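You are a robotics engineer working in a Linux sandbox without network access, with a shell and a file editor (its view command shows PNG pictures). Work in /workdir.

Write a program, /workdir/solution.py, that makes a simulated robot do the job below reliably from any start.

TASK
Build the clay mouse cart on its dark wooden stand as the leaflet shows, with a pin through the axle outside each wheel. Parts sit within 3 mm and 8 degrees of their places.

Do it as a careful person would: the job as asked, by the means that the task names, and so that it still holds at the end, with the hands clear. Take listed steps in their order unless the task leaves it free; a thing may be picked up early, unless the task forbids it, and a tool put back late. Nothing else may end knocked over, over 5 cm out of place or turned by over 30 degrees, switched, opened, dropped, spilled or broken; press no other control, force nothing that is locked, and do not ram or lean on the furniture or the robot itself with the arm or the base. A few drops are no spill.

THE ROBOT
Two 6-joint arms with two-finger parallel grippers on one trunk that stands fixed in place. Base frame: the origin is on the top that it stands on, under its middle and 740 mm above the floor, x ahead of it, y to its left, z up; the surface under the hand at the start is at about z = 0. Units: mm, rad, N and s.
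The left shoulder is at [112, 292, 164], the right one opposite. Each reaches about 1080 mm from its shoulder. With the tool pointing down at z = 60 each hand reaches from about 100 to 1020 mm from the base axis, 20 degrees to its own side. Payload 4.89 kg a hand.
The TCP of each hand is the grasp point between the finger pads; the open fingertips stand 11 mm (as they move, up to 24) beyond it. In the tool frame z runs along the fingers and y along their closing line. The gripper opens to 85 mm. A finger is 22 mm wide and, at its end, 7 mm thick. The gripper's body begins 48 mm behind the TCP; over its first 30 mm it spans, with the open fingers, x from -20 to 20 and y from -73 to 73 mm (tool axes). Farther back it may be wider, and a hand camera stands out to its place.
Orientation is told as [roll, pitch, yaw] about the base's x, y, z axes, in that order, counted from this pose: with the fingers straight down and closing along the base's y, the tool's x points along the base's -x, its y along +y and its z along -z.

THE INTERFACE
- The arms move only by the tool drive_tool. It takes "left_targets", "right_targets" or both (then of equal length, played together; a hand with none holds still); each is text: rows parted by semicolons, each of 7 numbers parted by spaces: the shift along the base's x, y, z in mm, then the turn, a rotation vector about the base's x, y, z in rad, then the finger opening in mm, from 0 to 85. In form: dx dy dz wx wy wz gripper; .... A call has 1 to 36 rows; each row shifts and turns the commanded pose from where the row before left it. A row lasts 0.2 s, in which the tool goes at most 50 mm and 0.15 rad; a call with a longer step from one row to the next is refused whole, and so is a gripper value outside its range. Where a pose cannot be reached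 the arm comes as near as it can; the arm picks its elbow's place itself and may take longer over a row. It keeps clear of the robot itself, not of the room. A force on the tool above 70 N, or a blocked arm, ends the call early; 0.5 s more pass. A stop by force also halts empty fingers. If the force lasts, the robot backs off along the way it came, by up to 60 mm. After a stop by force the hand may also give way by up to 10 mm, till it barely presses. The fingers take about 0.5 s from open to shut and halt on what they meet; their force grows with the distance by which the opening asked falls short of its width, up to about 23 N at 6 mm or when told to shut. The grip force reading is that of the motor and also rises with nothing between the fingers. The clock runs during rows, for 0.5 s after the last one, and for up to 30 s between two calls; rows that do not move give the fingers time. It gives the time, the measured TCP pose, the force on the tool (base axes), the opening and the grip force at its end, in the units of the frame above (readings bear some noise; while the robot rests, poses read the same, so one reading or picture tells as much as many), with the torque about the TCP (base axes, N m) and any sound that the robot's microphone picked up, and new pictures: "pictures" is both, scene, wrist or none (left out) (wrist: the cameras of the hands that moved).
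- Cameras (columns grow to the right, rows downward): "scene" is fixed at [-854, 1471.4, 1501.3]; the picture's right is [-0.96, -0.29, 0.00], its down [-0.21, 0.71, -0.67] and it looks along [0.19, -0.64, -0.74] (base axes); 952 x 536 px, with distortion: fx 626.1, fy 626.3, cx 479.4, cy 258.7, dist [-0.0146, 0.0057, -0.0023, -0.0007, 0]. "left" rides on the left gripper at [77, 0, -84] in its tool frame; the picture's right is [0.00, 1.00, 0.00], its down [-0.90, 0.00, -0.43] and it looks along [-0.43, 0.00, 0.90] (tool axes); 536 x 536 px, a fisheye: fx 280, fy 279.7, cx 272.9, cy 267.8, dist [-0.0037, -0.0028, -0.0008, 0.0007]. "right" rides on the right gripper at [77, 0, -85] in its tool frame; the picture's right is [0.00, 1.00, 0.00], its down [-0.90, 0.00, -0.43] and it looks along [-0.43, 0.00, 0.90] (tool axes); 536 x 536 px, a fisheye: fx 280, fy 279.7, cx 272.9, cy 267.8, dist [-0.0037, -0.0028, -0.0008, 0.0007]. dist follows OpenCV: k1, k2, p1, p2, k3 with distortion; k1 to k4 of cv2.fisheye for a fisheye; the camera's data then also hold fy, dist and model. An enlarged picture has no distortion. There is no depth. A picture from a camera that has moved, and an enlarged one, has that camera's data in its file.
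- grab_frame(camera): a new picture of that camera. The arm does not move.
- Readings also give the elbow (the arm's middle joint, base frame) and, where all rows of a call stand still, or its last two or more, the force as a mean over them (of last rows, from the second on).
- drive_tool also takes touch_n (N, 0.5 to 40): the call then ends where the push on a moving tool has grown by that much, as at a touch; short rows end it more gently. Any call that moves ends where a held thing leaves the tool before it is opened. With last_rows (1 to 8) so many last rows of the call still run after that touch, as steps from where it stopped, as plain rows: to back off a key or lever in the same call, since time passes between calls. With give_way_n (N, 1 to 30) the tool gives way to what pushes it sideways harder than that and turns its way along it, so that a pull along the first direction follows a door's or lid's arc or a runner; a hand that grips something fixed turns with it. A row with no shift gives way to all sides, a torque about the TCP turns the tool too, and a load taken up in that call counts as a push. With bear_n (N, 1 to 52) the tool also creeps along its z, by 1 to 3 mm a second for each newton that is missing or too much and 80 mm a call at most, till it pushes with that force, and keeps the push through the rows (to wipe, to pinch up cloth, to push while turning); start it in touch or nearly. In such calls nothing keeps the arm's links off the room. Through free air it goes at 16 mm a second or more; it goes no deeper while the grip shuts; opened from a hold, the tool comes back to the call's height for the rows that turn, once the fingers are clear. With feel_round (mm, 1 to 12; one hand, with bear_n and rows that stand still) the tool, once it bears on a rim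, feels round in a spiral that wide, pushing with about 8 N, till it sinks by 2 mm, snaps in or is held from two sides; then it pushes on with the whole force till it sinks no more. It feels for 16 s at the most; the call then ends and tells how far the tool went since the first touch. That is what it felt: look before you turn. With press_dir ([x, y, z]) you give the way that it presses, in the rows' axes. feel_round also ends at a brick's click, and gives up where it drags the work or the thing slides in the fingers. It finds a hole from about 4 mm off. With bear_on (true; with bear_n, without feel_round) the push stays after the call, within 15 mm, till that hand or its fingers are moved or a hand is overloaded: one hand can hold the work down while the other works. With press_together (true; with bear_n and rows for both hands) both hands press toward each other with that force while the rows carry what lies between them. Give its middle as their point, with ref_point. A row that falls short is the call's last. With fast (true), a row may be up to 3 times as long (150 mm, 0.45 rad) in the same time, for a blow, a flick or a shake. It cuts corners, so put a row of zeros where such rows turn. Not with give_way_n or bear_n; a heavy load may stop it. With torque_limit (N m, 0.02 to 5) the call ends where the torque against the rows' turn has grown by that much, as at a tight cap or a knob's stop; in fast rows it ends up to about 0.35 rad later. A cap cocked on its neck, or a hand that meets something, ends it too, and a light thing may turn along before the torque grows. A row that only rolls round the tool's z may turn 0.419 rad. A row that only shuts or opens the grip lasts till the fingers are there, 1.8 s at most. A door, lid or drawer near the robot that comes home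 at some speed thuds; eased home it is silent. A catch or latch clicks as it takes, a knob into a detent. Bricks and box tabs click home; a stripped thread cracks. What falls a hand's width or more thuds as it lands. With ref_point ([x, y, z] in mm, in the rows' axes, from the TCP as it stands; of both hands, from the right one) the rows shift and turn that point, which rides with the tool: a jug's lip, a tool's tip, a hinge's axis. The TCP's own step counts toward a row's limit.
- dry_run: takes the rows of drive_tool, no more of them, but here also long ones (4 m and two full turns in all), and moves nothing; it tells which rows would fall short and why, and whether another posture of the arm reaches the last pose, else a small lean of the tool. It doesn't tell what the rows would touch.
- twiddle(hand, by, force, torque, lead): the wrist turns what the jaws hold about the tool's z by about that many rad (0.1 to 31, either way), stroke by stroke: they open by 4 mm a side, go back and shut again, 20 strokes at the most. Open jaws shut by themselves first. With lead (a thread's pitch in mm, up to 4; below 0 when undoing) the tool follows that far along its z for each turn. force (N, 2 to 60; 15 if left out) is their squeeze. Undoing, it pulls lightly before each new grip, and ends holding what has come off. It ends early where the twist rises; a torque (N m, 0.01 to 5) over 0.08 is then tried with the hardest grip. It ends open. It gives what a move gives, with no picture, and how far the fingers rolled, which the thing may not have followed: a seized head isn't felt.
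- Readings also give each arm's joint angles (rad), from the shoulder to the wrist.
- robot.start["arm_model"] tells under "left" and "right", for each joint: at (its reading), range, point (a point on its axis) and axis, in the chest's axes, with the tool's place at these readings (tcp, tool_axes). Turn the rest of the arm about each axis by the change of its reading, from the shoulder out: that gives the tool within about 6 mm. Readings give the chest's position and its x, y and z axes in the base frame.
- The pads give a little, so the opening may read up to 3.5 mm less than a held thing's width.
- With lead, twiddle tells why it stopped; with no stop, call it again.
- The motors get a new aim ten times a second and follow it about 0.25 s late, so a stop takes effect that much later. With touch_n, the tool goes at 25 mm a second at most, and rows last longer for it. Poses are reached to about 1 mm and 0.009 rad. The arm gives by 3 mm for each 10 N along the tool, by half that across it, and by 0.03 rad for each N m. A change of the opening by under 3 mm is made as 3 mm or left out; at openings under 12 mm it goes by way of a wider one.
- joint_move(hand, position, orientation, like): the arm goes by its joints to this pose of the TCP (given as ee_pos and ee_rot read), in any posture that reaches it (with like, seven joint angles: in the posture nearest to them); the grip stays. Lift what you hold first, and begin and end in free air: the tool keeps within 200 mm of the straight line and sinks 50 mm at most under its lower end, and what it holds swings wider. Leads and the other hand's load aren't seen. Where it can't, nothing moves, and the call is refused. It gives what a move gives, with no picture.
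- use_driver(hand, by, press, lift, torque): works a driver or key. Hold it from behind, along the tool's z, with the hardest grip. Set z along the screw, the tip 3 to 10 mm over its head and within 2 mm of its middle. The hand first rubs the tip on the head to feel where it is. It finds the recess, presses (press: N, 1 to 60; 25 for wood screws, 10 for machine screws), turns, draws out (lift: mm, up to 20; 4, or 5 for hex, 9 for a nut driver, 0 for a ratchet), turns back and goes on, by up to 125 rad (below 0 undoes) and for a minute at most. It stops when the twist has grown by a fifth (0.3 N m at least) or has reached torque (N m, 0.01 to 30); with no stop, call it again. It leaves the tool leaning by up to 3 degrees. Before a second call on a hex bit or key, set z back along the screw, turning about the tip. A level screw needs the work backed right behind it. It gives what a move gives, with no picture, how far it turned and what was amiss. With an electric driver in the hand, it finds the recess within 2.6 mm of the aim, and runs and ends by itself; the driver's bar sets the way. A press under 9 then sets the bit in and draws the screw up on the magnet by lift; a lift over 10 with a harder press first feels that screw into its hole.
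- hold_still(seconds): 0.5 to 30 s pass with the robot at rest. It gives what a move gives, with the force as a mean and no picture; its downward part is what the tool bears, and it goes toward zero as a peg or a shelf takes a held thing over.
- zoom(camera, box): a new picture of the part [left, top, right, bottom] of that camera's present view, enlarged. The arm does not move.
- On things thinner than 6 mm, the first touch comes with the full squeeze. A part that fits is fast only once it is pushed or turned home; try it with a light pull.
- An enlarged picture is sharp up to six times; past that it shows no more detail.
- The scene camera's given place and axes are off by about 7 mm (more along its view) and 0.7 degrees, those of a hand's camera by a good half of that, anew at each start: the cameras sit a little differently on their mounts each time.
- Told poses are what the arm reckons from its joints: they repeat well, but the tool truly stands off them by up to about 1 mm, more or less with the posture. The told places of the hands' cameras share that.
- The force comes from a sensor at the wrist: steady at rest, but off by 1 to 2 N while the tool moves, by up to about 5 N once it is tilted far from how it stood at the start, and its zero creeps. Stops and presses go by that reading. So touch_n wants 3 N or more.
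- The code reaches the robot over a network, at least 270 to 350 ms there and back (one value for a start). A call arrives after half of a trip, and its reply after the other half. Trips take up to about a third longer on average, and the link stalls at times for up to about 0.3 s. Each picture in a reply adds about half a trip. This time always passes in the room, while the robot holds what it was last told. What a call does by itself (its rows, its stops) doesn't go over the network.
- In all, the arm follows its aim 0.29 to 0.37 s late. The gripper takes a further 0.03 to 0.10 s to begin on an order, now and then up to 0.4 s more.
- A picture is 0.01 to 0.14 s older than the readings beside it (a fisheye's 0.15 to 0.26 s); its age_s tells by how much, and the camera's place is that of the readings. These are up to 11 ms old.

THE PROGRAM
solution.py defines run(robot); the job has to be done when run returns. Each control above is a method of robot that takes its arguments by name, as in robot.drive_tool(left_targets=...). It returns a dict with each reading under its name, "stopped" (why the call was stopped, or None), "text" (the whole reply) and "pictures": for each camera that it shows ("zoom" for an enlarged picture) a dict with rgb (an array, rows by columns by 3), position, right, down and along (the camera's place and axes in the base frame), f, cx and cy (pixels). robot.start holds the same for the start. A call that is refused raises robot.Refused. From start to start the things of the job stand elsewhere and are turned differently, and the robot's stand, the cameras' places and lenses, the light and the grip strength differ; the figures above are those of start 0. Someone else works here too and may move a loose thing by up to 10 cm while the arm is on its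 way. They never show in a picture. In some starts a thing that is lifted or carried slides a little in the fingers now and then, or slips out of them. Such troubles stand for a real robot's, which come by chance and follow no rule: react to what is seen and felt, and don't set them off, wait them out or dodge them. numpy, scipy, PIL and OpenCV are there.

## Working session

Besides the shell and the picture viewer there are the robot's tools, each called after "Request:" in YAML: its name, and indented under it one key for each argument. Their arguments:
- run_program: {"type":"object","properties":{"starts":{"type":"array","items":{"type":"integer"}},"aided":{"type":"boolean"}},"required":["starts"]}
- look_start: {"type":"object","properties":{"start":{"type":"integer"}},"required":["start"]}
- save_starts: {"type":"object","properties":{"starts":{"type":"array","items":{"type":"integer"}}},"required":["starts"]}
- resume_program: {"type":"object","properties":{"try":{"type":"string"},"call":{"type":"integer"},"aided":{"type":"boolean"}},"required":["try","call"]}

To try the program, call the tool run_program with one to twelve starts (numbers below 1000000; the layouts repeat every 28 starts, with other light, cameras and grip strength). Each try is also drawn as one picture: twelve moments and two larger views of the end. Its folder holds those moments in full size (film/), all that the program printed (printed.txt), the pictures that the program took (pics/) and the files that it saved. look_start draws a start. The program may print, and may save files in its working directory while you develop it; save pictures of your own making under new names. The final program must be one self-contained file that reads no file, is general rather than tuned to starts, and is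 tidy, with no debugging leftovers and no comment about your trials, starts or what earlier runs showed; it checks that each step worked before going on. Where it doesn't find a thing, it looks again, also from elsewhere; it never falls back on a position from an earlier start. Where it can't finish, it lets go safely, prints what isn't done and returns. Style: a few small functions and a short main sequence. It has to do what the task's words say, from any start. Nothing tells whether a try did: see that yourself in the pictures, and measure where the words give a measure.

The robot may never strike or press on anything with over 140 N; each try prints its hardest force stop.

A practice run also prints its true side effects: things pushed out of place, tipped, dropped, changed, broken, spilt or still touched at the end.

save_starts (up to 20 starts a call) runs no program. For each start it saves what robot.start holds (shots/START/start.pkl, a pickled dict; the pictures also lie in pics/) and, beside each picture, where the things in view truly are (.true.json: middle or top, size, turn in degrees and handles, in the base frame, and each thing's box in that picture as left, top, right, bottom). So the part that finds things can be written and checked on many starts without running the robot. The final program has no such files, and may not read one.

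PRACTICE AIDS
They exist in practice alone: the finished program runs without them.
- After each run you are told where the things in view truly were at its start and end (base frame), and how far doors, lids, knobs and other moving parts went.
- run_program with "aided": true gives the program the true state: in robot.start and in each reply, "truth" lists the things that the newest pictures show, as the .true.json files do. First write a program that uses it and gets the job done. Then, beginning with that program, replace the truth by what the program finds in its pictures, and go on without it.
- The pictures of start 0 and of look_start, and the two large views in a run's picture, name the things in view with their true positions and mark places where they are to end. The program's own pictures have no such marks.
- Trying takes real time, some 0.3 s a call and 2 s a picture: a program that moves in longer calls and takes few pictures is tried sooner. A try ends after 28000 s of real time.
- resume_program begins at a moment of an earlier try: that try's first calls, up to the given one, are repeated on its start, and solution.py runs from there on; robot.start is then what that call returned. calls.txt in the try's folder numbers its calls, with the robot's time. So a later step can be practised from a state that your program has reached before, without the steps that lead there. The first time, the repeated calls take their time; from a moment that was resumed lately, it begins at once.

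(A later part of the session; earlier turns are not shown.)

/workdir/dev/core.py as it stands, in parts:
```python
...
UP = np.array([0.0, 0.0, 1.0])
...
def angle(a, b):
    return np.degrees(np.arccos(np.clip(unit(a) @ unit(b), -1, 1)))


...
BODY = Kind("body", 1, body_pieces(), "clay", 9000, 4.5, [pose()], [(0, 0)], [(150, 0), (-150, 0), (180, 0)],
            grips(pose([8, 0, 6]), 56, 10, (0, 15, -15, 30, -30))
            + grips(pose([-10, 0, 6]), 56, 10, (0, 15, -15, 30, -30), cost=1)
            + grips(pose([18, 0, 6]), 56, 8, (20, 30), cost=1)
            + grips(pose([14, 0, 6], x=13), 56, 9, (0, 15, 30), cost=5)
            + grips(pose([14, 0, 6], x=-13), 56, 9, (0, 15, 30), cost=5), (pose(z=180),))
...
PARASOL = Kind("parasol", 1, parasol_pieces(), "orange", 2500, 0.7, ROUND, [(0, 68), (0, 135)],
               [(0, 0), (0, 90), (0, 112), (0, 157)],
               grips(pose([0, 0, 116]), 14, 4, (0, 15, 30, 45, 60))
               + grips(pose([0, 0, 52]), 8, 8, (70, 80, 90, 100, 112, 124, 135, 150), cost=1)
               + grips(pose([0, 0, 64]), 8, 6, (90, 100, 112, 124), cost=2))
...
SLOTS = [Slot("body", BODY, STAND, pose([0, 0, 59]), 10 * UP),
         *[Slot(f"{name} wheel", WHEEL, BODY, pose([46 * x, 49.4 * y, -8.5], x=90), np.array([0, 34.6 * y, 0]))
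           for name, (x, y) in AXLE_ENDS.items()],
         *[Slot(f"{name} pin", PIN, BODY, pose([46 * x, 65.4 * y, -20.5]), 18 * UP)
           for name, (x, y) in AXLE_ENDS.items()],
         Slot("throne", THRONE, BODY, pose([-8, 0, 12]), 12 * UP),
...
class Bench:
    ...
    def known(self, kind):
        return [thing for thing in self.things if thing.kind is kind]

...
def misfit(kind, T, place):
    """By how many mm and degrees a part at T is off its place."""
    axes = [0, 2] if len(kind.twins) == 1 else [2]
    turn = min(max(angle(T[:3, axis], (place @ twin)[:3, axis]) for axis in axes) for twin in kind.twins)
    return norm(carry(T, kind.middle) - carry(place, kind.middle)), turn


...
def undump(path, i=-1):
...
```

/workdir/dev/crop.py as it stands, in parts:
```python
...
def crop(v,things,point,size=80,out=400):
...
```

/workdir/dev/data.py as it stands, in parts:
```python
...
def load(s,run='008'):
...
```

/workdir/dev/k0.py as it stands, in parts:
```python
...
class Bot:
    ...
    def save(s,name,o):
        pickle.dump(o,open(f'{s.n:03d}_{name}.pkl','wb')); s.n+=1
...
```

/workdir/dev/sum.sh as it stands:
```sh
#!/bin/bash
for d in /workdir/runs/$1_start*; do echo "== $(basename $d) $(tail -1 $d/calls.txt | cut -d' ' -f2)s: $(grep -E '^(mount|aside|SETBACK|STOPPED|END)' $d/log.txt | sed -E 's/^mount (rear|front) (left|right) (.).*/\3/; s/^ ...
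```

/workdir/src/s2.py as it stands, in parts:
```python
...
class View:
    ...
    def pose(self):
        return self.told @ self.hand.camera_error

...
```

Request:
run_program:
  starts: [143,144,146,147,148,150,151,152,154,156,159,160]

```text
start 143: the program ran to its end; ended at 1082 s after 534 calls; force stops 0; side effects: none; picture: runs/019_start143/film.png
truly, at the start (base frame, mm): wooden cart stand middle [368.0, 108.0, 35.0], turned -84.0 degrees; cart body middle [355.0, 442.0, 48.0], turned -172.0 degrees; green wheel middle [396.0, 258.0, 41.0], turned -180.0 degrees; yellow pin middle [485.0, 308.0, 42.0], turned -90.0 degrees; green wheel middle [412.0, -49.0, 41.0], turned 176.0 degrees; yellow pin middle [500.0, -49.0, 42.0], turned -94.0 degrees; green wheel middle [291.0, 258.0, 41.0], turned -180.0 degrees; yellow pin middle [485.0, 253.0, 42.0], turned -90.0 degrees; green wheel middle [307.0, -42.0, 41.0], turned 176.0 degrees; yellow pin middle [497.0, -104.0, 42.0], turned -94.0 degrees; red throne middle [515.0, -182.0, 38.0], turned -37.0 degrees; orange parasol middle [305.0, -301.0, 46.0], turned 179.0 degrees; parasol board middle [386.0, -117.0, 17.0], turned -94.0 degrees; leaflet middle [662.0, 150.0, 133.0], turned -87.0 degrees; cloth middle [376.0, 702.0, 26.0], its own corners [[373.0, 703.0, 1.0], [333.0, 795.0, 10.0], [325.0, 652.0, 16.0], [321.0, 599.0, 1.0]], 20% lying open; cart body board middle [375.0, 368.0, 16.0], turned -90.0 degrees
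truly, at the end (base frame, mm): wooden cart stand middle [368.0, 108.0, 35.0], turned -84.0 degrees; cart body middle [354.0, 107.0, 80.0], turned -85.0 degrees; green wheel middle [409.0, 161.0, 52.0], turned 5.0 degrees; yellow pin middle [317.0, 170.0, 69.0], turned 114.0 degrees; green wheel middle [417.0, 63.0, 52.0], turned 5.0 degrees; yellow pin middle [418.0, 47.0, 69.0], turned -50.0 degrees; green wheel middle [317.0, 155.0, 52.0], turned -175.0 degrees; yellow pin middle [409.0, 178.0, 69.0], turned -95.0 degrees; green wheel middle [326.0, 56.0, 52.0], turned -175.0 degrees; yellow pin middle [326.0, 39.0, 69.0], turned 127.0 degrees; red throne middle [376.0, 109.0, 100.0], turned -85.0 degrees; orange parasol middle [424.0, 116.0, 137.0], turned -146.0 degrees; cloth middle [376.0, 702.0, 26.0], its own corners [[373.0, 703.0, 1.0], [333.0, 795.0, 10.0], [325.0, 652.0, 16.0], [321.0, 599.0, 1.0]], 20% lying open; parasol board middle [386.0, -117.0, 17.0], turned -94.0 degrees; cart body board middle [375.0, 368.0, 16.0], turned -90.0 degrees; leaflet middle [565.0, -644.0, 513.0], turned -180.0 degrees

start 144: the program ran to its end; ended at 913 s after 448 calls; force stops 0; side effects: none; picture: runs/019_start144/film.png
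truly, at the start (base frame, mm): wooden cart stand middle [295.0, 160.0, 35.0], turned -90.0 degrees; cart body middle [441.0, 500.0, 48.0], turned -108.0 degrees; green wheel middle [349.0, 311.0, 41.0], turned 176.0 degrees; yellow pin middle [441.0, 354.0, 42.0], turned -94.0 degrees; green wheel middle [359.0, 5.0, 41.0], turned -180.0 degrees; yellow pin middle [448.0, 10.0, 42.0], turned -90.0 degrees; green wheel middle [244.0, 318.0, 41.0], turned 176.0 degrees; yellow pin middle [437.0, 300.0, 42.0], turned -94.0 degrees; green wheel middle [254.0, 5.0, 41.0], turned -180.0 degrees; yellow pin middle [448.0, -45.0, 42.0], turned -90.0 degrees; red throne middle [217.0, -93.0, 38.0], turned 32.0 degrees; orange parasol middle [516.0, -98.0, 46.0], turned -26.0 degrees; leaflet middle [621.0, 150.0, 133.0], turned -94.0 degrees; parasol board middle [338.0, -65.0, 17.0], turned -90.0 degrees; cloth middle [326.0, 752.0, 26.0], its own corners [[323.0, 753.0, 1.0], [283.0, 845.0, 10.0], [275.0, 702.0, 16.0], [271.0, 649.0, 1.0]], 20% lying open; cart body board middle [336.0, 422.0, 16.0], turned -94.0 degrees
truly, at the end (base frame, mm): wooden cart stand middle [295.0, 160.0, 35.0], turned -90.0 degrees; cart body middle [283.0, 160.0, 80.0], turned -91.0 degrees; green wheel middle [343.0, 209.0, 52.0], turned -1.0 degrees; yellow pin middle [250.0, 226.0, 69.0], turned -163.0 degrees; green wheel middle [341.0, 110.0, 52.0], turned -1.0 degrees; yellow pin middle [339.0, 93.0, 69.0], turned -30.0 degrees; green wheel middle [251.0, 210.0, 52.0], turned -1.0 degrees; yellow pin middle [344.0, 224.0, 69.0], turned 113.0 degrees; green wheel middle [249.0, 111.0, 52.0], turned 179.0 degrees; yellow pin middle [247.0, 95.0, 69.0], turned 74.0 degrees; red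 throne middle [304.0, 159.0, 100.0], turned -91.0 degrees; orange parasol middle [353.0, 158.0, 137.0], turned 48.0 degrees; cloth middle [326.0, 752.0, 26.0], its own corners [[323.0, 753.0, 1.0], [283.0, 845.0, 10.0], [275.0, 702.0, 16.0], [271.0, 649.0, 1.0]], 20% lying open; leaflet middle [515.0, -594.0, 513.0], turned -180.0 degrees; parasol board middle [338.0, -65.0, 17.0], turned -90.0 degrees; cart body board middle [336.0, 422.0, 16.0], turned -94.0 degrees

start 146: the program ran to its end; ended at 950 s after 446 calls; force stops 0; side effects: none; picture: runs/019_start146/film.png
truly, at the start (base frame, mm): wooden cart stand middle [343.0, 154.0, 35.0], turned -89.0 degrees; cart body middle [297.0, 503.0, 48.0], turned -77.0 degrees; green wheel middle [326.0, 308.0, 41.0], turned -179.0 degrees; yellow pin middle [414.0, 359.0, 42.0], turned -89.0 degrees; green wheel middle [361.0, 2.0, 41.0], turned 174.0 degrees; yellow pin middle [450.0, -2.0, 42.0], turned -96.0 degrees; green wheel middle [221.0, 306.0, 41.0], turned -179.0 degrees; yellow pin middle [415.0, 304.0, 42.0], turned -89.0 degrees; green wheel middle [256.0, 12.0, 41.0], turned 174.0 degrees; yellow pin middle [444.0, -56.0, 42.0], turned -96.0 degrees; red throne middle [214.0, -48.0, 38.0], turned 92.0 degrees; orange parasol middle [403.0, -282.0, 46.0], turned -23.0 degrees; parasol board middle [333.0, -66.0, 17.0], turned -96.0 degrees; leaflet middle [602.0, 225.0, 133.0], turned -89.0 degrees; cart body board middle [303.0, 418.0, 16.0], turned -89.0 degrees
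truly, at the end (base frame, mm): wooden cart stand middle [343.0, 153.0, 35.0], turned -89.0 degrees; cart body middle [330.0, 153.0, 80.0], turned -90.0 degrees; green wheel middle [389.0, 202.0, 52.0], turned 0.0 degrees; yellow pin middle [298.0, 219.0, 69.0], turned -66.0 degrees; green wheel middle [389.0, 105.0, 52.0], turned 180.0 degrees; yellow pin middle [388.0, 88.0, 69.0], turned -77.0 degrees; green wheel middle [297.0, 204.0, 52.0], turned 0.0 degrees; yellow pin middle [390.0, 219.0, 69.0], turned -61.0 degrees; green wheel middle [297.0, 103.0, 52.0], turned 180.0 degrees; yellow pin middle [299.0, 88.0, 69.0], turned 133.0 degrees; red throne middle [351.0, 153.0, 100.0], turned -90.0 degrees; orange parasol middle [402.0, 151.0, 137.0], turned 2.0 degrees; cloth middle [326.0, 752.0, 26.0], its own corners [[323.0, 753.0, 1.0], [283.0, 845.0, 10.0], [275.0, 702.0, 16.0], [271.0, 649.0, 1.0]], 20% lying open; leaflet middle [515.0, -594.0, 513.0], turned -180.0 degrees; parasol board middle [333.0, -66.0, 17.0], turned -96.0 degrees; cart body board middle [303.0, 418.0, 16.0], turned -89.0 degrees

start 147: the program ran to its end; ended at 1226 s after 601 calls; force stops 0; side effects: none; picture: runs/019_start147/film.png
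truly, at the start (base frame, mm): wooden cart stand middle [321.0, 155.0, 35.0], turned -91.0 degrees; cart body middle [280.0, 526.0, 48.0], turned -89.0 degrees; green wheel middle [359.0, 315.0, 41.0], turned -180.0 degrees; yellow pin middle [448.0, 365.0, 42.0], turned -90.0 degrees; green wheel middle [359.0, 5.0, 41.0], turned -180.0 degrees; yellow pin middle [448.0, 10.0, 42.0], turned -90.0 degrees; green wheel middle [254.0, 315.0, 41.0], turned -180.0 degrees; yellow pin middle [448.0, 310.0, 42.0], turned -90.0 degrees; green wheel middle [254.0, 5.0, 41.0], turned -180.0 degrees; yellow pin middle [448.0, -45.0, 42.0], turned -90.0 degrees; red throne middle [189.0, -105.0, 37.0], turned 125.0 degrees; orange parasol middle [338.0, -250.0, 46.0], turned -8.0 degrees; leaflet middle [615.0, 148.0, 133.0], turned -86.0 degrees; cart body board middle [338.0, 425.0, 16.0], turned -90.0 degrees; parasol board middle [338.0, -65.0, 17.0], turned -90.0 degrees; cloth middle [326.0, 752.0, 26.0], its own corners [[323.0, 753.0, 1.0], [283.0, 845.0, 10.0], [275.0, 702.0, 16.0], [271.0, 649.0, 1.0]], 20% lying open
truly, at the end (base frame, mm): wooden cart stand middle [321.0, 155.0, 35.0], turned -91.0 degrees; cart body middle [308.0, 156.0, 80.0], turned -93.0 degrees; green wheel middle [369.0, 203.0, 52.0], turned -3.0 degrees; yellow pin middle [279.0, 223.0, 69.0], turned 108.0 degrees; green wheel middle [365.0, 105.0, 52.0], turned -3.0 degrees; yellow pin middle [365.0, 88.0, 69.0], turned 118.0 degrees; green wheel middle [277.0, 206.0, 52.0], turned -3.0 degrees; yellow pin middle [371.0, 219.0, 69.0], turned -108.0 degrees; green wheel middle [273.0, 108.0, 52.0], turned -3.0 degrees; yellow pin middle [273.0, 92.0, 69.0], turned 103.0 degrees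; red throne middle [329.0, 155.0, 100.0], turned -92.0 degrees; orange parasol middle [381.0, 153.0, 137.0], turned 83.0 degrees; cloth middle [326.0, 752.0, 26.0], its own corners [[323.0, 753.0, 1.0], [283.0, 845.0, 10.0], [275.0, 702.0, 16.0], [271.0, 649.0, 1.0]], 20% lying open; leaflet middle [515.0, -594.0, 513.0], turned -180.0 degrees; parasol board middle [338.0, -65.0, 17.0], turned -90.0 degrees; cart body board middle [338.0, 425.0, 16.0], turned -90.0 degrees

start 148: the program ran to its end; ended at 1033 s after 497 calls; force stops 0; side effects: none; picture: runs/019_start148/film.png
truly, at the start (base frame, mm): wooden cart stand middle [331.0, 182.0, 35.0], turned -90.0 degrees; cart body middle [242.0, 480.0, 48.0], turned -89.0 degrees; green wheel middle [338.0, 320.0, 41.0], turned -179.0 degrees; yellow pin middle [426.0, 371.0, 42.0], turned -89.0 degrees; green wheel middle [359.0, 5.0, 41.0], turned -180.0 degrees; yellow pin middle [448.0, 10.0, 42.0], turned -90.0 degrees; green wheel middle [233.0, 319.0, 41.0], turned -179.0 degrees; yellow pin middle [426.0, 316.0, 42.0], turned -89.0 degrees; green wheel middle [254.0, 5.0, 41.0], turned -180.0 degrees; yellow pin middle [448.0, -45.0, 42.0], turned -90.0 degrees; red throne middle [448.0, -107.0, 38.0], turned 3.0 degrees; orange parasol middle [446.0, -199.0, 46.0], turned -30.0 degrees; cart body board middle [315.0, 430.0, 16.0], turned -89.0 degrees; cloth middle [326.0, 752.0, 26.0], its own corners [[323.0, 753.0, 1.0], [283.0, 845.0, 10.0], [275.0, 702.0, 16.0], [271.0, 649.0, 1.0]], 20% lying open; parasol board middle [338.0, -65.0, 17.0], turned -90.0 degrees; leaflet middle [617.0, 169.0, 133.0], turned -87.0 degrees
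truly, at the end (base frame, mm): wooden cart stand middle [331.0, 182.0, 35.0], turned -90.0 degrees; cart body middle [317.0, 182.0, 80.0], turned -89.0 degrees; green wheel middle [375.0, 231.0, 52.0], turned 1.0 degrees; yellow pin middle [282.0, 246.0, 69.0], turned -68.0 degrees; green wheel middle [377.0, 133.0, 52.0], turned 1.0 degrees; yellow pin middle [379.0, 117.0, 69.0], turned -54.0 degrees; green wheel middle [283.0, 230.0, 52.0], turned 2.0 degrees; yellow pin middle [376.0, 249.0, 69.0], turned -114.0 degrees; green wheel middle [285.0, 132.0, 52.0], turned -179.0 degrees; yellow pin middle [284.0, 116.0, 69.0], turned 136.0 degrees; red throne middle [339.0, 183.0, 100.0], turned -89.0 degrees; orange parasol middle [388.0, 184.0, 137.0], turned -58.0 degrees; cloth middle [326.0, 752.0, 26.0], its own corners [[323.0, 753.0, 1.0], [283.0, 845.0, 10.0], [275.0, 702.0, 16.0], [271.0, 649.0, 1.0]], 20% lying open; leaflet middle [515.0, -594.0, 513.0], turned -180.0 degrees; parasol board middle [338.0, -65.0, 17.0], turned -90.0 degrees; cart body board middle [315.0, 430.0, 16.0], turned -89.0 degrees

start 150: the program ran to its end; ended at 986 s after 446 calls; force stops 0; side effects: none; picture: runs/019_start150/film.png
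truly, at the start (base frame, mm): wooden cart stand middle [358.0, 165.0, 35.0], turned 94.0 degrees; cart body middle [254.0, 515.0, 48.0], turned -95.0 degrees; green wheel middle [354.0, 323.0, 41.0], turned -178.0 degrees; yellow pin middle [441.0, 377.0, 42.0], turned -88.0 degrees; green wheel middle [359.0, 5.0, 41.0], turned -180.0 degrees; yellow pin middle [448.0, 10.0, 42.0], turned -90.0 degrees; green wheel middle [249.0, 319.0, 41.0], turned -178.0 degrees; yellow pin middle [443.0, 322.0, 42.0], turned -88.0 degrees; green wheel middle [254.0, 5.0, 41.0], turned -180.0 degrees; yellow pin middle [448.0, -45.0, 42.0], turned -90.0 degrees; red throne middle [206.0, -171.0, 38.0], turned -19.0 degrees; orange parasol middle [637.0, -159.0, 46.0], turned 19.0 degrees; cloth middle [326.0, 752.0, 26.0], its own corners [[323.0, 753.0, 1.0], [283.0, 845.0, 10.0], [275.0, 702.0, 16.0], [271.0, 649.0, 1.0]], 20% lying open; cart body board middle [328.0, 432.0, 16.0], turned -88.0 degrees; steel finger bowl middle [638.0, 820.0, 20.0], turned 90.0 degrees; parasol board middle [338.0, -65.0, 17.0], turned -90.0 degrees
truly, at the end (base frame, mm): wooden cart stand middle [358.0, 165.0, 35.0], turned 94.0 degrees; cart body middle [344.0, 164.0, 80.0], turned -85.0 degrees; green wheel middle [399.0, 219.0, 52.0], turned 5.0 degrees; yellow pin middle [305.0, 227.0, 69.0], turned 126.0 degrees; green wheel middle [407.0, 120.0, 52.0], turned -175.0 degrees; yellow pin middle [408.0, 104.0, 69.0], turned -56.0 degrees; green wheel middle [308.0, 212.0, 52.0], turned 5.0 degrees; yellow pin middle [399.0, 235.0, 69.0], turned -73.0 degrees; green wheel middle [316.0, 112.0, 52.0], turned -175.0 degrees; yellow pin middle [318.0, 97.0, 69.0], turned 139.0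 degrees; red throne middle [365.0, 166.0, 100.0], turned -86.0 degrees; orange parasol middle [415.0, 172.0, 137.0], turned 43.0 degrees; cloth middle [326.0, 752.0, 26.0], its own corners [[323.0, 753.0, 1.0], [283.0, 845.0, 10.0], [275.0, 702.0, 16.0], [271.0, 649.0, 1.0]], 20% lying open; leaflet middle [515.0, -594.0, 513.0], turned -180.0 degrees; parasol board middle [338.0, -65.0, 17.0], turned -90.0 degrees; cart body board middle [328.0, 432.0, 16.0], turned -88.0 degrees

start 151: the program ran to its end; ended at 967 s after 472 calls; force stops 0; side effects: none; picture: runs/019_start151/film.png
truly, at the start (base frame, mm): wooden cart stand middle [345.0, 113.0, 35.0], turned 82.0 degrees; cart body middle [401.0, 444.0, 48.0], turned 76.0 degrees; green wheel middle [409.0, 265.0, 41.0], turned -180.0 degrees; yellow pin middle [498.0, 315.0, 42.0], turned -90.0 degrees; green wheel middle [409.0, -45.0, 41.0], turned -180.0 degrees; yellow pin middle [498.0, -40.0, 42.0], turned -90.0 degrees; green wheel middle [304.0, 265.0, 41.0], turned -180.0 degrees; yellow pin middle [498.0, 260.0, 42.0], turned -90.0 degrees; green wheel middle [304.0, -45.0, 41.0], turned -180.0 degrees; yellow pin middle [498.0, -95.0, 42.0], turned -90.0 degrees; red throne middle [351.0, -103.0, 38.0], turned 125.0 degrees; orange parasol middle [631.0, -336.0, 46.0], turned -37.0 degrees; leaflet middle [662.0, 118.0, 133.0], turned -94.0 degrees; parasol board middle [388.0, -115.0, 17.0], turned -90.0 degrees; cart body board middle [388.0, 375.0, 16.0], turned -90.0 degrees; cloth middle [376.0, 702.0, 26.0], its own corners [[373.0, 703.0, 1.0], [333.0, 795.0, 10.0], [325.0, 652.0, 16.0], [321.0, 599.0, 1.0]], 20% lying open
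truly, at the end (base frame, mm): wooden cart stand middle [344.0, 113.0, 35.0], turned 82.0 degrees; cart body middle [332.0, 115.0, 80.0], turned -98.0 degrees; green wheel middle [397.0, 156.0, 52.0], turned -8.0 degrees; yellow pin middle [310.0, 184.0, 69.0], turned 67.0 degrees; green wheel middle [383.0, 57.0, 52.0], turned 172.0 degrees; yellow pin middle [380.0, 42.0, 69.0], turned 124.0 degrees; green wheel middle [306.0, 169.0, 52.0], turned -8.0 degrees; yellow pin middle [401.0, 171.0, 69.0], turned 143.0 degrees; green wheel middle [292.0, 69.0, 52.0], turned -8.0 degrees; yellow pin middle [289.0, 55.0, 69.0], turned -39.0 degrees; red throne middle [353.0, 111.0, 100.0], turned -98.0 degrees; orange parasol middle [404.0, 105.0, 137.0], turned 64.0 degrees; cloth middle [376.0, 702.0, 26.0], its own corners [[373.0, 703.0, 1.0], [333.0, 795.0, 10.0], [325.0, 652.0, 16.0], [321.0, 599.0, 1.0]], 20% lying open; parasol board middle [388.0, -115.0, 17.0], turned -90.0 degrees; cart body board middle [388.0, 375.0, 16.0], turned -90.0 degrees; leaflet middle [565.0, -644.0, 513.0], turned -180.0 degrees

start 152: the program ran to its end; ended at 1185 s after 496 calls; force stops 0; side effects: none; picture: runs/019_start152/film.png
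truly, at the start (base frame, mm): wooden cart stand middle [374.0, 103.0, 35.0], turned -92.0 degrees; cart body middle [297.0, 382.0, 48.0], turned -126.0 degrees; green wheel middle [411.0, 248.0, 41.0], turned 179.0 degrees; yellow pin middle [500.0, 296.0, 42.0], turned -91.0 degrees; green wheel middle [409.0, -45.0, 41.0], turned -180.0 degrees; yellow pin middle [498.0, -40.0, 42.0], turned -90.0 degrees; green wheel middle [306.0, 250.0, 41.0], turned 179.0 degrees; yellow pin middle [499.0, 241.0, 42.0], turned -91.0 degrees; green wheel middle [304.0, -45.0, 41.0], turned -180.0 degrees; yellow pin middle [498.0, -95.0, 42.0], turned -90.0 degrees; red throne middle [274.0, -115.0, 38.0], turned 175.0 degrees; orange parasol middle [586.0, -406.0, 46.0], turned -160.0 degrees; leaflet middle [670.0, 72.0, 133.0], turned -92.0 degrees; parasol board middle [388.0, -115.0, 17.0], turned -90.0 degrees; cart body board middle [391.0, 358.0, 16.0], turned -91.0 degrees; steel finger bowl middle [688.0, 770.0, 20.0], turned 90.0 degrees
truly, at the end (base frame, mm): wooden cart stand middle [375.0, 104.0, 35.0], turned -92.0 degrees; cart body middle [361.0, 104.0, 80.0], turned -92.0 degrees; green wheel middle [422.0, 152.0, 52.0], turned -2.0 degrees; yellow pin middle [332.0, 171.0, 69.0], turned -106.0 degrees; green wheel middle [419.0, 54.0, 52.0], turned 178.0 degrees; yellow pin middle [417.0, 37.0, 69.0], turned 101.0 degrees; green wheel middle [330.0, 156.0, 52.0], turned -2.0 degrees; yellow pin middle [423.0, 168.0, 69.0], turned 135.0 degrees; green wheel middle [327.0, 55.0, 52.0], turned -2.0 degrees; yellow pin middle [325.0, 40.0, 69.0], turned 131.0 degrees; red throne middle [382.0, 103.0, 100.0], turned -93.0 degrees; orange parasol middle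 [438.0, 102.0, 137.0], turned 162.0 degrees; cloth middle [376.0, 702.0, 26.0], its own corners [[373.0, 703.0, 1.0], [333.0, 795.0, 10.0], [325.0, 652.0, 16.0], [321.0, 599.0, 1.0]], 20% lying open; parasol board middle [388.0, -115.0, 17.0], turned -90.0 degrees; cart body board middle [391.0, 358.0, 16.0], turned -91.0 degrees; leaflet middle [565.0, -644.0, 513.0], turned -180.0 degrees

start 154: the program ran to its end; ended at 1052 s after 487 calls; force stops 0; side effects: none; picture: runs/019_start154/film.png
truly, at the start (base frame, mm): wooden cart stand middle [360.0, 152.0, 35.0], turned -84.0 degrees; cart body middle [297.0, 464.0, 48.0], turned -53.0 degrees; green wheel middle [365.0, 306.0, 41.0], turned -178.0 degrees; yellow pin middle [452.0, 360.0, 42.0], turned -88.0 degrees; green wheel middle [359.0, 5.0, 41.0], turned -180.0 degrees; yellow pin middle [448.0, 10.0, 42.0], turned -90.0 degrees; green wheel middle [260.0, 301.0, 41.0], turned -178.0 degrees; yellow pin middle [454.0, 305.0, 42.0], turned -88.0 degrees; green wheel middle [254.0, 5.0, 41.0], turned -180.0 degrees; yellow pin middle [448.0, -45.0, 42.0], turned -90.0 degrees; red throne middle [287.0, -115.0, 38.0], turned -138.0 degrees; orange parasol middle [618.0, -191.0, 46.0], turned -8.0 degrees; leaflet middle [619.0, 152.0, 133.0], turned -88.0 degrees; cloth middle [326.0, 752.0, 26.0], its own corners [[323.0, 753.0, 1.0], [283.0, 845.0, 10.0], [275.0, 702.0, 16.0], [271.0, 649.0, 1.0]], 20% lying open; cart body board middle [339.0, 415.0, 16.0], turned -88.0 degrees; parasol board middle [338.0, -65.0, 17.0], turned -90.0 degrees
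truly, at the end (base frame, mm): wooden cart stand middle [359.0, 153.0, 35.0], turned -84.0 degrees; cart body middle [346.0, 152.0, 80.0], turned -84.0 degrees; green wheel middle [400.0, 207.0, 52.0], turned 6.0 degrees; yellow pin middle [308.0, 214.0, 69.0], turned 115.0 degrees; green wheel middle [410.0, 109.0, 52.0], turned 6.0 degrees; yellow pin middle [411.0, 92.0, 69.0], turned 156.0 degrees; green wheel middle [309.0, 197.0, 52.0], turned 6.0 degrees; yellow pin middle [400.0, 223.0, 69.0], turned -112.0 degrees; green wheel middle [319.0, 100.0, 52.0], turned 6.0 degrees; yellow pin middle [322.0, 83.0, 69.0], turned -68.0 degrees; red throne middle [368.0, 154.0, 100.0], turned -84.0 degrees; orange parasol middle [416.0, 159.0, 137.0], turned 89.0 degrees; cloth middle [326.0, 752.0, 26.0], its own corners [[323.0, 753.0, 1.0], [283.0, 845.0, 10.0], [275.0, 702.0, 16.0], [271.0, 649.0, 1.0]], 20% lying open; leaflet middle [515.0, -594.0, 513.0], turned -180.0 degrees; parasol board middle [338.0, -65.0, 17.0], turned -90.0 degrees; cart body board middle [339.0, 415.0, 16.0], turned -88.0 degrees

start 156: the program ran to its end; ended at 1012 s after 464 calls; force stops 0; side effects: none; picture: runs/019_start156/film.png
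truly, at the start (base frame, mm): wooden cart stand middle [277.0, 143.0, 35.0], turned 92.0 degrees; cart body middle [296.0, 479.0, 48.0], turned -57.0 degrees; green wheel middle [338.0, 298.0, 41.0], turned 177.0 degrees; yellow pin middle [429.0, 343.0, 42.0], turned -93.0 degrees; green wheel middle [359.0, 5.0, 41.0], turned -180.0 degrees; yellow pin middle [448.0, 10.0, 42.0], turned -90.0 degrees; green wheel middle [233.0, 305.0, 41.0], turned 177.0 degrees; yellow pin middle [426.0, 288.0, 42.0], turned -93.0 degrees; green wheel middle [254.0, 5.0, 41.0], turned -180.0 degrees; yellow pin middle [448.0, -45.0, 42.0], turned -90.0 degrees; red throne middle [187.0, -49.0, 35.0], turned 83.0 degrees; orange parasol middle [273.0, -378.0, 46.0], turned 38.0 degrees; leaflet middle [618.0, 141.0, 133.0], turned -86.0 degrees; parasol board middle [338.0, -65.0, 17.0], turned -90.0 degrees; cloth middle [326.0, 752.0, 26.0], its own corners [[323.0, 753.0, 1.0], [283.0, 845.0, 10.0], [275.0, 702.0, 16.0], [271.0, 649.0, 1.0]], 20% lying open; steel finger bowl middle [638.0, 820.0, 20.0], turned 90.0 degrees
truly, at the end (base frame, mm): wooden cart stand middle [277.0, 143.0, 35.0], turned 92.0 degrees; cart body middle [263.0, 142.0, 80.0], turned -87.0 degrees; green wheel middle [320.0, 195.0, 52.0], turned 3.0 degrees; yellow pin middle [228.0, 206.0, 69.0], turned -57.0 degrees; green wheel middle [325.0, 95.0, 52.0], turned 3.0 degrees; yellow pin middle [327.0, 80.0, 69.0], turned -12.0 degrees; green wheel middle [228.0, 189.0, 52.0], turned -177.0 degrees; yellow pin middle [320.0, 210.0, 69.0], turned -52.0 degrees; green wheel middle [233.0, 90.0, 52.0], turned -177.0 degrees; yellow pin middle [235.0, 75.0, 69.0], turned -24.0 degrees; red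 throne middle [285.0, 143.0, 100.0], turned -87.0 degrees; orange parasol middle [336.0, 146.0, 137.0], turned -13.0 degrees; cloth middle [326.0, 752.0, 26.0], its own corners [[323.0, 753.0, 1.0], [283.0, 845.0, 10.0], [275.0, 702.0, 16.0], [271.0, 649.0, 1.0]], 20% lying open; leaflet middle [515.0, -594.0, 513.0], turned -180.0 degrees; parasol board middle [338.0, -65.0, 17.0], turned -90.0 degrees; cart body board middle [323.0, 409.0, 16.0], turned -93.0 degrees

start 159: the program ran to its end; ended at 960 s after 449 calls; force stops 0; side effects: none; picture: runs/019_start159/film.png
truly, at the start (base frame, mm): wooden cart stand middle [283.0, 152.0, 35.0], turned -92.0 degrees; cart body middle [403.0, 505.0, 48.0], turned -3.0 degrees; green wheel middle [357.0, 308.0, 41.0], turned -178.0 degrees; yellow pin middle [443.0, 362.0, 42.0], turned -88.0 degrees; green wheel middle [359.0, 5.0, 41.0], turned -180.0 degrees; yellow pin middle [448.0, 10.0, 42.0], turned -90.0 degrees; green wheel middle [252.0, 304.0, 41.0], turned -178.0 degrees; yellow pin middle [445.0, 307.0, 42.0], turned -88.0 degrees; green wheel middle [254.0, 5.0, 41.0], turned -180.0 degrees; yellow pin middle [448.0, -45.0, 42.0], turned -90.0 degrees; red throne middle [239.0, -78.0, 38.0], turned 61.0 degrees; orange parasol middle [400.0, -349.0, 46.0], turned 162.0 degrees; cart body board middle [331.0, 417.0, 16.0], turned -88.0 degrees; parasol board middle [338.0, -65.0, 17.0], turned -90.0 degrees; cloth middle [326.0, 752.0, 26.0], its own corners [[323.0, 753.0, 1.0], [283.0, 845.0, 10.0], [275.0, 702.0, 16.0], [271.0, 649.0, 1.0]], 20% lying open; leaflet middle [631.0, 181.0, 133.0], turned -89.0 degrees
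truly, at the end (base frame, mm): wooden cart stand middle [283.0, 152.0, 35.0], turned -92.0 degrees; cart body middle [270.0, 152.0, 80.0], turned -91.0 degrees; green wheel middle [330.0, 201.0, 52.0], turned -1.0 degrees; yellow pin middle [238.0, 218.0, 69.0], turned 72.0 degrees; green wheel middle [329.0, 102.0, 52.0], turned 179.0 degrees; yellow pin middle [327.0, 87.0, 69.0], turned -3.0 degrees; green wheel middle [238.0, 203.0, 52.0], turned -1.0 degrees; yellow pin middle [331.0, 218.0, 69.0], turned -102.0 degrees; green wheel middle [237.0, 104.0, 52.0], turned 179.0 degrees; yellow pin middle [235.0, 87.0, 69.0], turned 108.0 degrees; red throne middle [292.0, 153.0, 100.0], turned -91.0 degrees; orange parasol middle [346.0, 151.0, 137.0], turned 129.0 degrees; cloth middle [326.0, 752.0, 26.0], its own corners [[323.0, 753.0, 1.0], [283.0, 845.0, 10.0], [275.0, 702.0, 16.0], [271.0, 649.0, 1.0]], 20% lying open; leaflet middle [515.0, -594.0, 513.0], turned -180.0 degrees; parasol board middle [338.0, -65.0, 17.0], turned -90.0 degrees; cart body board middle [331.0, 417.0, 16.0], turned -88.0 degrees

start 160: the program ran to its end; ended at 1014 s after 465 calls; force stops 0; side effects: none; picture: runs/019_start160/film.png
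truly, at the start (base frame, mm): wooden cart stand middle [415.0, 115.0, 35.0], turned -97.0 degrees; cart body middle [284.0, 386.0, 48.0], turned 9.0 degrees; green wheel middle [409.0, 265.0, 41.0], turned -180.0 degrees; yellow pin middle [498.0, 315.0, 42.0], turned -90.0 degrees; green wheel middle [409.0, -45.0, 41.0], turned -180.0 degrees; yellow pin middle [498.0, -40.0, 42.0], turned -90.0 degrees; green wheel middle [304.0, 265.0, 41.0], turned -180.0 degrees; yellow pin middle [498.0, 260.0, 42.0], turned -90.0 degrees; green wheel middle [304.0, -45.0, 41.0], turned -180.0 degrees; yellow pin middle [498.0, -95.0, 42.0], turned -90.0 degrees; red throne middle [278.0, -115.0, 38.0], turned -11.0 degrees; orange parasol middle [601.0, -177.0, 46.0], turned -75.0 degrees; parasol board middle [388.0, -115.0, 17.0], turned -90.0 degrees; leaflet middle [654.0, 183.0, 133.0], turned -93.0 degrees; steel finger bowl middle [688.0, 770.0, 20.0], turned 90.0 degrees; cart body board middle [388.0, 375.0, 16.0], turned -90.0 degrees
truly, at the end (base frame, mm): wooden cart stand middle [415.0, 115.0, 35.0], turned -97.0 degrees; cart body middle [402.0, 117.0, 80.0], turned -98.0 degrees; green wheel middle [468.0, 158.0, 52.0], turned -8.0 degrees; yellow pin middle [377.0, 187.0, 69.0], turned 84.0 degrees; green wheel middle [454.0, 60.0, 52.0], turned 172.0 degrees; yellow pin middle [453.0, 44.0, 69.0], turned -52.0 degrees; green wheel middle [377.0, 172.0, 52.0], turned -8.0 degrees; yellow pin middle [468.0, 174.0, 69.0], turned -166.0 degrees; green wheel middle [363.0, 72.0, 52.0], turned 172.0 degrees; yellow pin middle [361.0, 56.0, 69.0], turned -27.0 degrees; red throne middle [424.0, 115.0, 100.0], turned -98.0 degrees; orange parasol middle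 [475.0, 108.0, 137.0], turned 158.0 degrees; cloth middle [376.0, 702.0, 26.0], its own corners [[372.0, 703.0, 1.0], [332.0, 795.0, 10.0], [325.0, 653.0, 16.0], [320.0, 599.0, 1.0]], 20% lying open; parasol board middle [394.0, -115.0, 17.0], turned -90.0 degrees; cart body board middle [388.0, 375.0, 16.0], turned -90.0 degrees; leaflet middle [565.0, -643.0, 513.0], turned -180.0 degrees
```

```bash
cd /workdir; dev/sum.sh 019 330 | sed 's/the held thing left the tool; the commanded pose is now the measured one//'; cd dev; cat > o17.py <<'E'
from o3 import *
import glob,sys
for r in sorted(sum((glob.glob(f'../runs/{a}_*') for a in sys.argv[1:]),[])):
    b=undump(r+'/dumps.pkl'); B=b.known(BODY)[0].pose; P=b.known(PARASOL)[0]; T=inv(B)@P.pose; G=SLOTS[-1].pose
    L=[l for l in open(r+'/log.txt') if l.startswith('mount parasol')][-1]
    print(r[-3:],'lean',round(angle(P.pose[:3,2],UP),1),'point',(T[:3,3]-G[:3,3]).round(1),'mid',round(misfit(PARASOL,T,G)[0],1),'tool',L.split('[')[1].split(']')[0].split()[3:5])
E
python o17.py 017 019
```

```text
== 019_start143 1081.9s: body w w w w p p p p thro para [the parasol would not go on] para END [] 
== 019_start144 912.9s: body w w w w p p p p thro para END [] 
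== 019_start146 949.4s: body w w w w p p p p thro para END [] 
== 019_start147 1226.3s: body w w w w p p p p thro ASIDET para STOPPED stopped in row 5 (left hand):  1005.8 [the left hand did not get through] para [the parasol would not go on] para END [] 
== 019_start148 1033.3s: body w w w w p p p p thro ASIDET para END [] 
== 019_start150 985.6s: body w w w w p p p p thro para END [] 
== 019_start151 966.7s: body w w w w p p p p thro para END [] 
== 019_start152 1184.5s: body w w w w p p p p thro ASIDET [there is no way for the right hand] ASIDET para END [] 
== 019_start154 1052.4s: body w w w w p p p p thro para END [] 
== 019_start156 1012.0s: body w w w w p p p p ASIDET thro para END [] 
== 019_start159 959.6s: body w w w w p p p p thro para END [] 
== 019_start160 1014.3s: body w w w w p p p p thro para [the body has moved] para END [] 
101 lean 2.8 point [ 0.2  0.1 -0.2] mid 3.3 tool ['0.6', '-45.1']
102 lean 0.7 point [-0.9  0.   0.4] mid 0.4 tool ['1.5', '-68.9']
106 lean 1.5 point [ 2.1  0.9 -0. ] mid 2.3 tool ['-33.4', '89.6']
107 lean 3.9 point [-0.8 -0.5  0.1] mid 3.3 tool ['0.6', '-29.6']
110 lean 2.7 point [ 0.6  0.2 -0.2] mid 3.5 tool ['-0.2', '-29.7']
111 lean 2.6 point [ 0.2  0.1 -0.3] mid 2.9 tool ['0.5', '-45.4']
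t85 lean 3.4 point [ 1.1  0.9 -0.1] mid 2.7 tool ['0.4', '-45.']
t86 lean 0.3 point [ 0.4 -0.1  0.1] mid 0.3 tool ['1.7', '-60.1']
t89 lean 2.8 point [0.3 0.1 0.5] mid 2.9 tool ['1.3', '-44.9']
t93 lean 3.8 point [ 1.2 -0.4 -0.1] mid 3.2 tool ['0.6', '-70.1']
t97 lean 3.2 point [ 1.8  1.3 -0.2] mid 3.2 tool ['0.1', '-69.7']
t99 lean 0.7 point [ 1.3 -0.2 -0.2] mid 0.6 tool ['0.7', '-69.8']
143 lean 3.8 point [-0.2  0.8 -0. ] mid 3.4 tool ['0.5', '-69.8']
144 lean 3.0 point [ 0.   0.3 -0.3] mid 3.5 tool ['-62.3', '89.9']
146 lean 3.5 point [ 0.7 -1.  -0.2] mid 3.5 tool ['0.2', '-70.']
147 lean 0.5 point [-0.  -0.2 -0.3] mid 0.4 tool ['0.9', '-70.1']
148 lean 2.3 point [ 0.6  0.4 -1. ] mid 3.0 tool ['0.6', '-70.1']
150 lean 3.3 point [-0.5  0.3  0.6] mid 3.4 tool ['0.7', '89.1']
151 lean 0.2 point [ 0.4 -0.5 -0.1] mid 0.4 tool ['-1.5', '-80.3']
152 lean 5.0 point [ 3.   0.9 -0.2] mid 2.2 tool ['0.5', '-44.7']
154 lean 2.9 point [0.  0.1 0.1] mid 3.2 tool ['-0.6', '-69.8']
156 lean 0.1 point [-0.  -0.3  0.3] mid 0.6 tool ['0.2', '-80.6']
159 lean 4.2 point [2.2 0.4 0.2] mid 2.6 tool ['-1.', '-79.9']
160 lean 0.2 point [ 0.3 -0.1  0. ] mid 0.2 tool ['-1.4', '79.2']
```

```bash
cd /workdir; python -c "
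from PIL import Image
a=Image.open('runs/019_start150/film.png'); w,h=a.size; a.crop((0,int(h*.6),w,h)).save('/tmp/a.png')"; ls runs/019_start150/film | tail -4; ls pics | head
```

```text
08_482s.png
09_667s.png
10_824s.png
11_986s.png
a.png
b.png
c.png
d.png
e.png
m_left.png
m_right.png
m_right2.png
s0.png
s1.png
```

Request:
look_start:
  start: 10

```text
time: 0.0
left_ee_pos: [385.5, 550.7, 303.7]
left_ee_rot: [0.0, -0.002, 0.004]
left_wrist_force: [0.0, 0.0, 0.0]
left_torque: [0.0, 0.0, 0.0]
left_width: 85.0
left_gripper_force: 0.2
left_joint angles: [-0.775, -0.407, 0.0, 2.0, 1.595, 1.571, -0.771]
left_elbow: [-55.0, 297.0, 553.9]
right_ee_pos: [386.0, 46.1, 319.7]
right_ee_rot: [0.0, 0.0, 0.0]
right_wrist_force: [0.0, 0.0, 0.0]
right_torque: [0.0, 0.0, 0.0]
right_width: 85.0
right_gripper_force: 0.0
right_joint angles: [0.723, 0.145, 0.0, 1.484, 1.628, 1.571, 0.723]
right_elbow: [101.1, -373.9, 585.0]
chest position: [-0.2, -0.0, 164.0]
chest axes: [[1.0, 0.0, 0.0], [0.0, 1.0, 0.0], [0.0, 0.0, 1.0]]
pictures: runs/020_start10/pics/000_scene.png, runs/020_start10/pics/000_right.png, runs/020_start10/pics/000_left.png
```

View /workdir/runs/020_start10/pics/000_right.png

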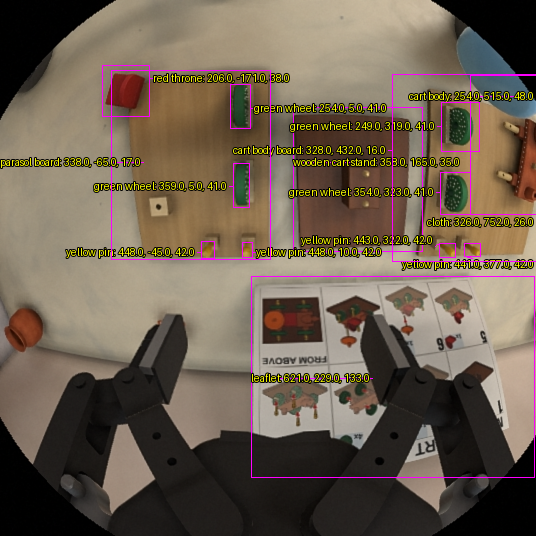

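View /tmp/a.png

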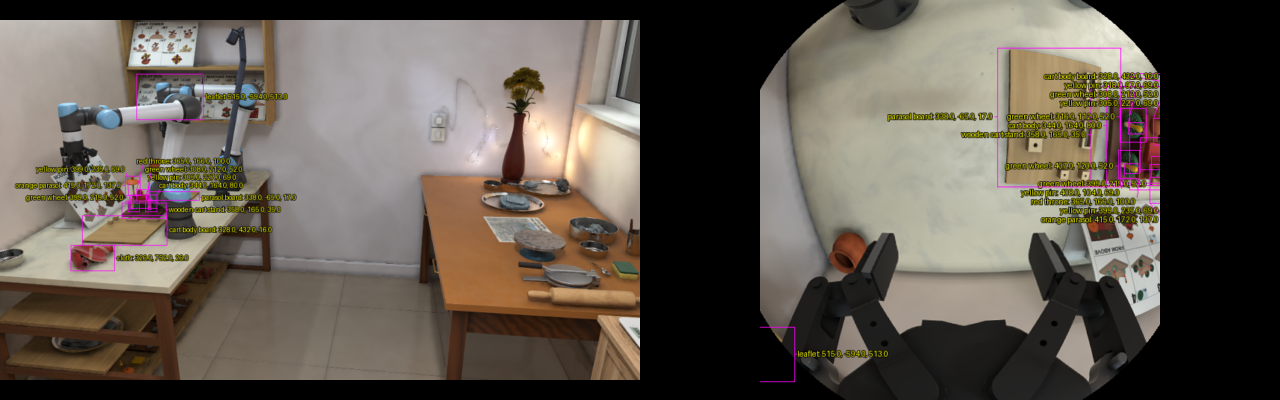

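```bash
cd /workdir; ls runs/020_start10/pics shots | head -50 | tr '\n' ' '; python - <<'E'
import json,glob
for s in (10,0):
    f=glob.glob(f'shots/{s}/pics/*right*.true.json')
    for t in (json.load(open(f[0])) if f else []):
        if any(k in str(t) for k in ('stand','parasol')): print(s,str(t)[:420])
E
```

```text
runs/020_start10/pics: 000_left.json 000_left.png 000_right.json 000_right.png 000_scene.json 000_scene.png  shots: 0 1 10 11 12 13 14 15 16 17 18 19 2 20 21 22 23 24 25 26 27 28 29 3 4 5 56 6 7 8 9 
```

```bash
cd /workdir; python - <<'E'
import glob,os
from PIL import Image
def pics(r): return sorted(glob.glob(f'runs/{r}/pics/*_zoom.png'),key=lambda p:int(os.path.basename(p).split('_')[0]))
im=Image.new('RGB',(1400,933))
for j,r in enumerate(('019_start150','019_start146')):
    p=pics(r)
    for i,k in enumerate((2,3,4)):
        a=Image.open(p[k]); w,h=a.size; im.paste(a.crop((w*.17,h*.17,w*.83,h*.83)).resize((466,466),Image.LANCZOS).point(lambda v:int(255*(v/255)**.65)),(466*i,466*j))
im.save('/tmp/a.png')
a=Image.open(pics('019_start146')[0]); print(a.size); a.rotate(180).save('/tmp/b.png')
E
cat shots/10/*.true.json shots/10/pics/*right*.true.json 2>/dev/null | python -c "
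import sys,re
s=sys.stdin.read(); i=s.find('cart stand'); print(re.sub(r'\s+',' ',s[i-50:i+700]))"; ls shots/10
```

```text
(536, 536)

pics
start.pkl
```

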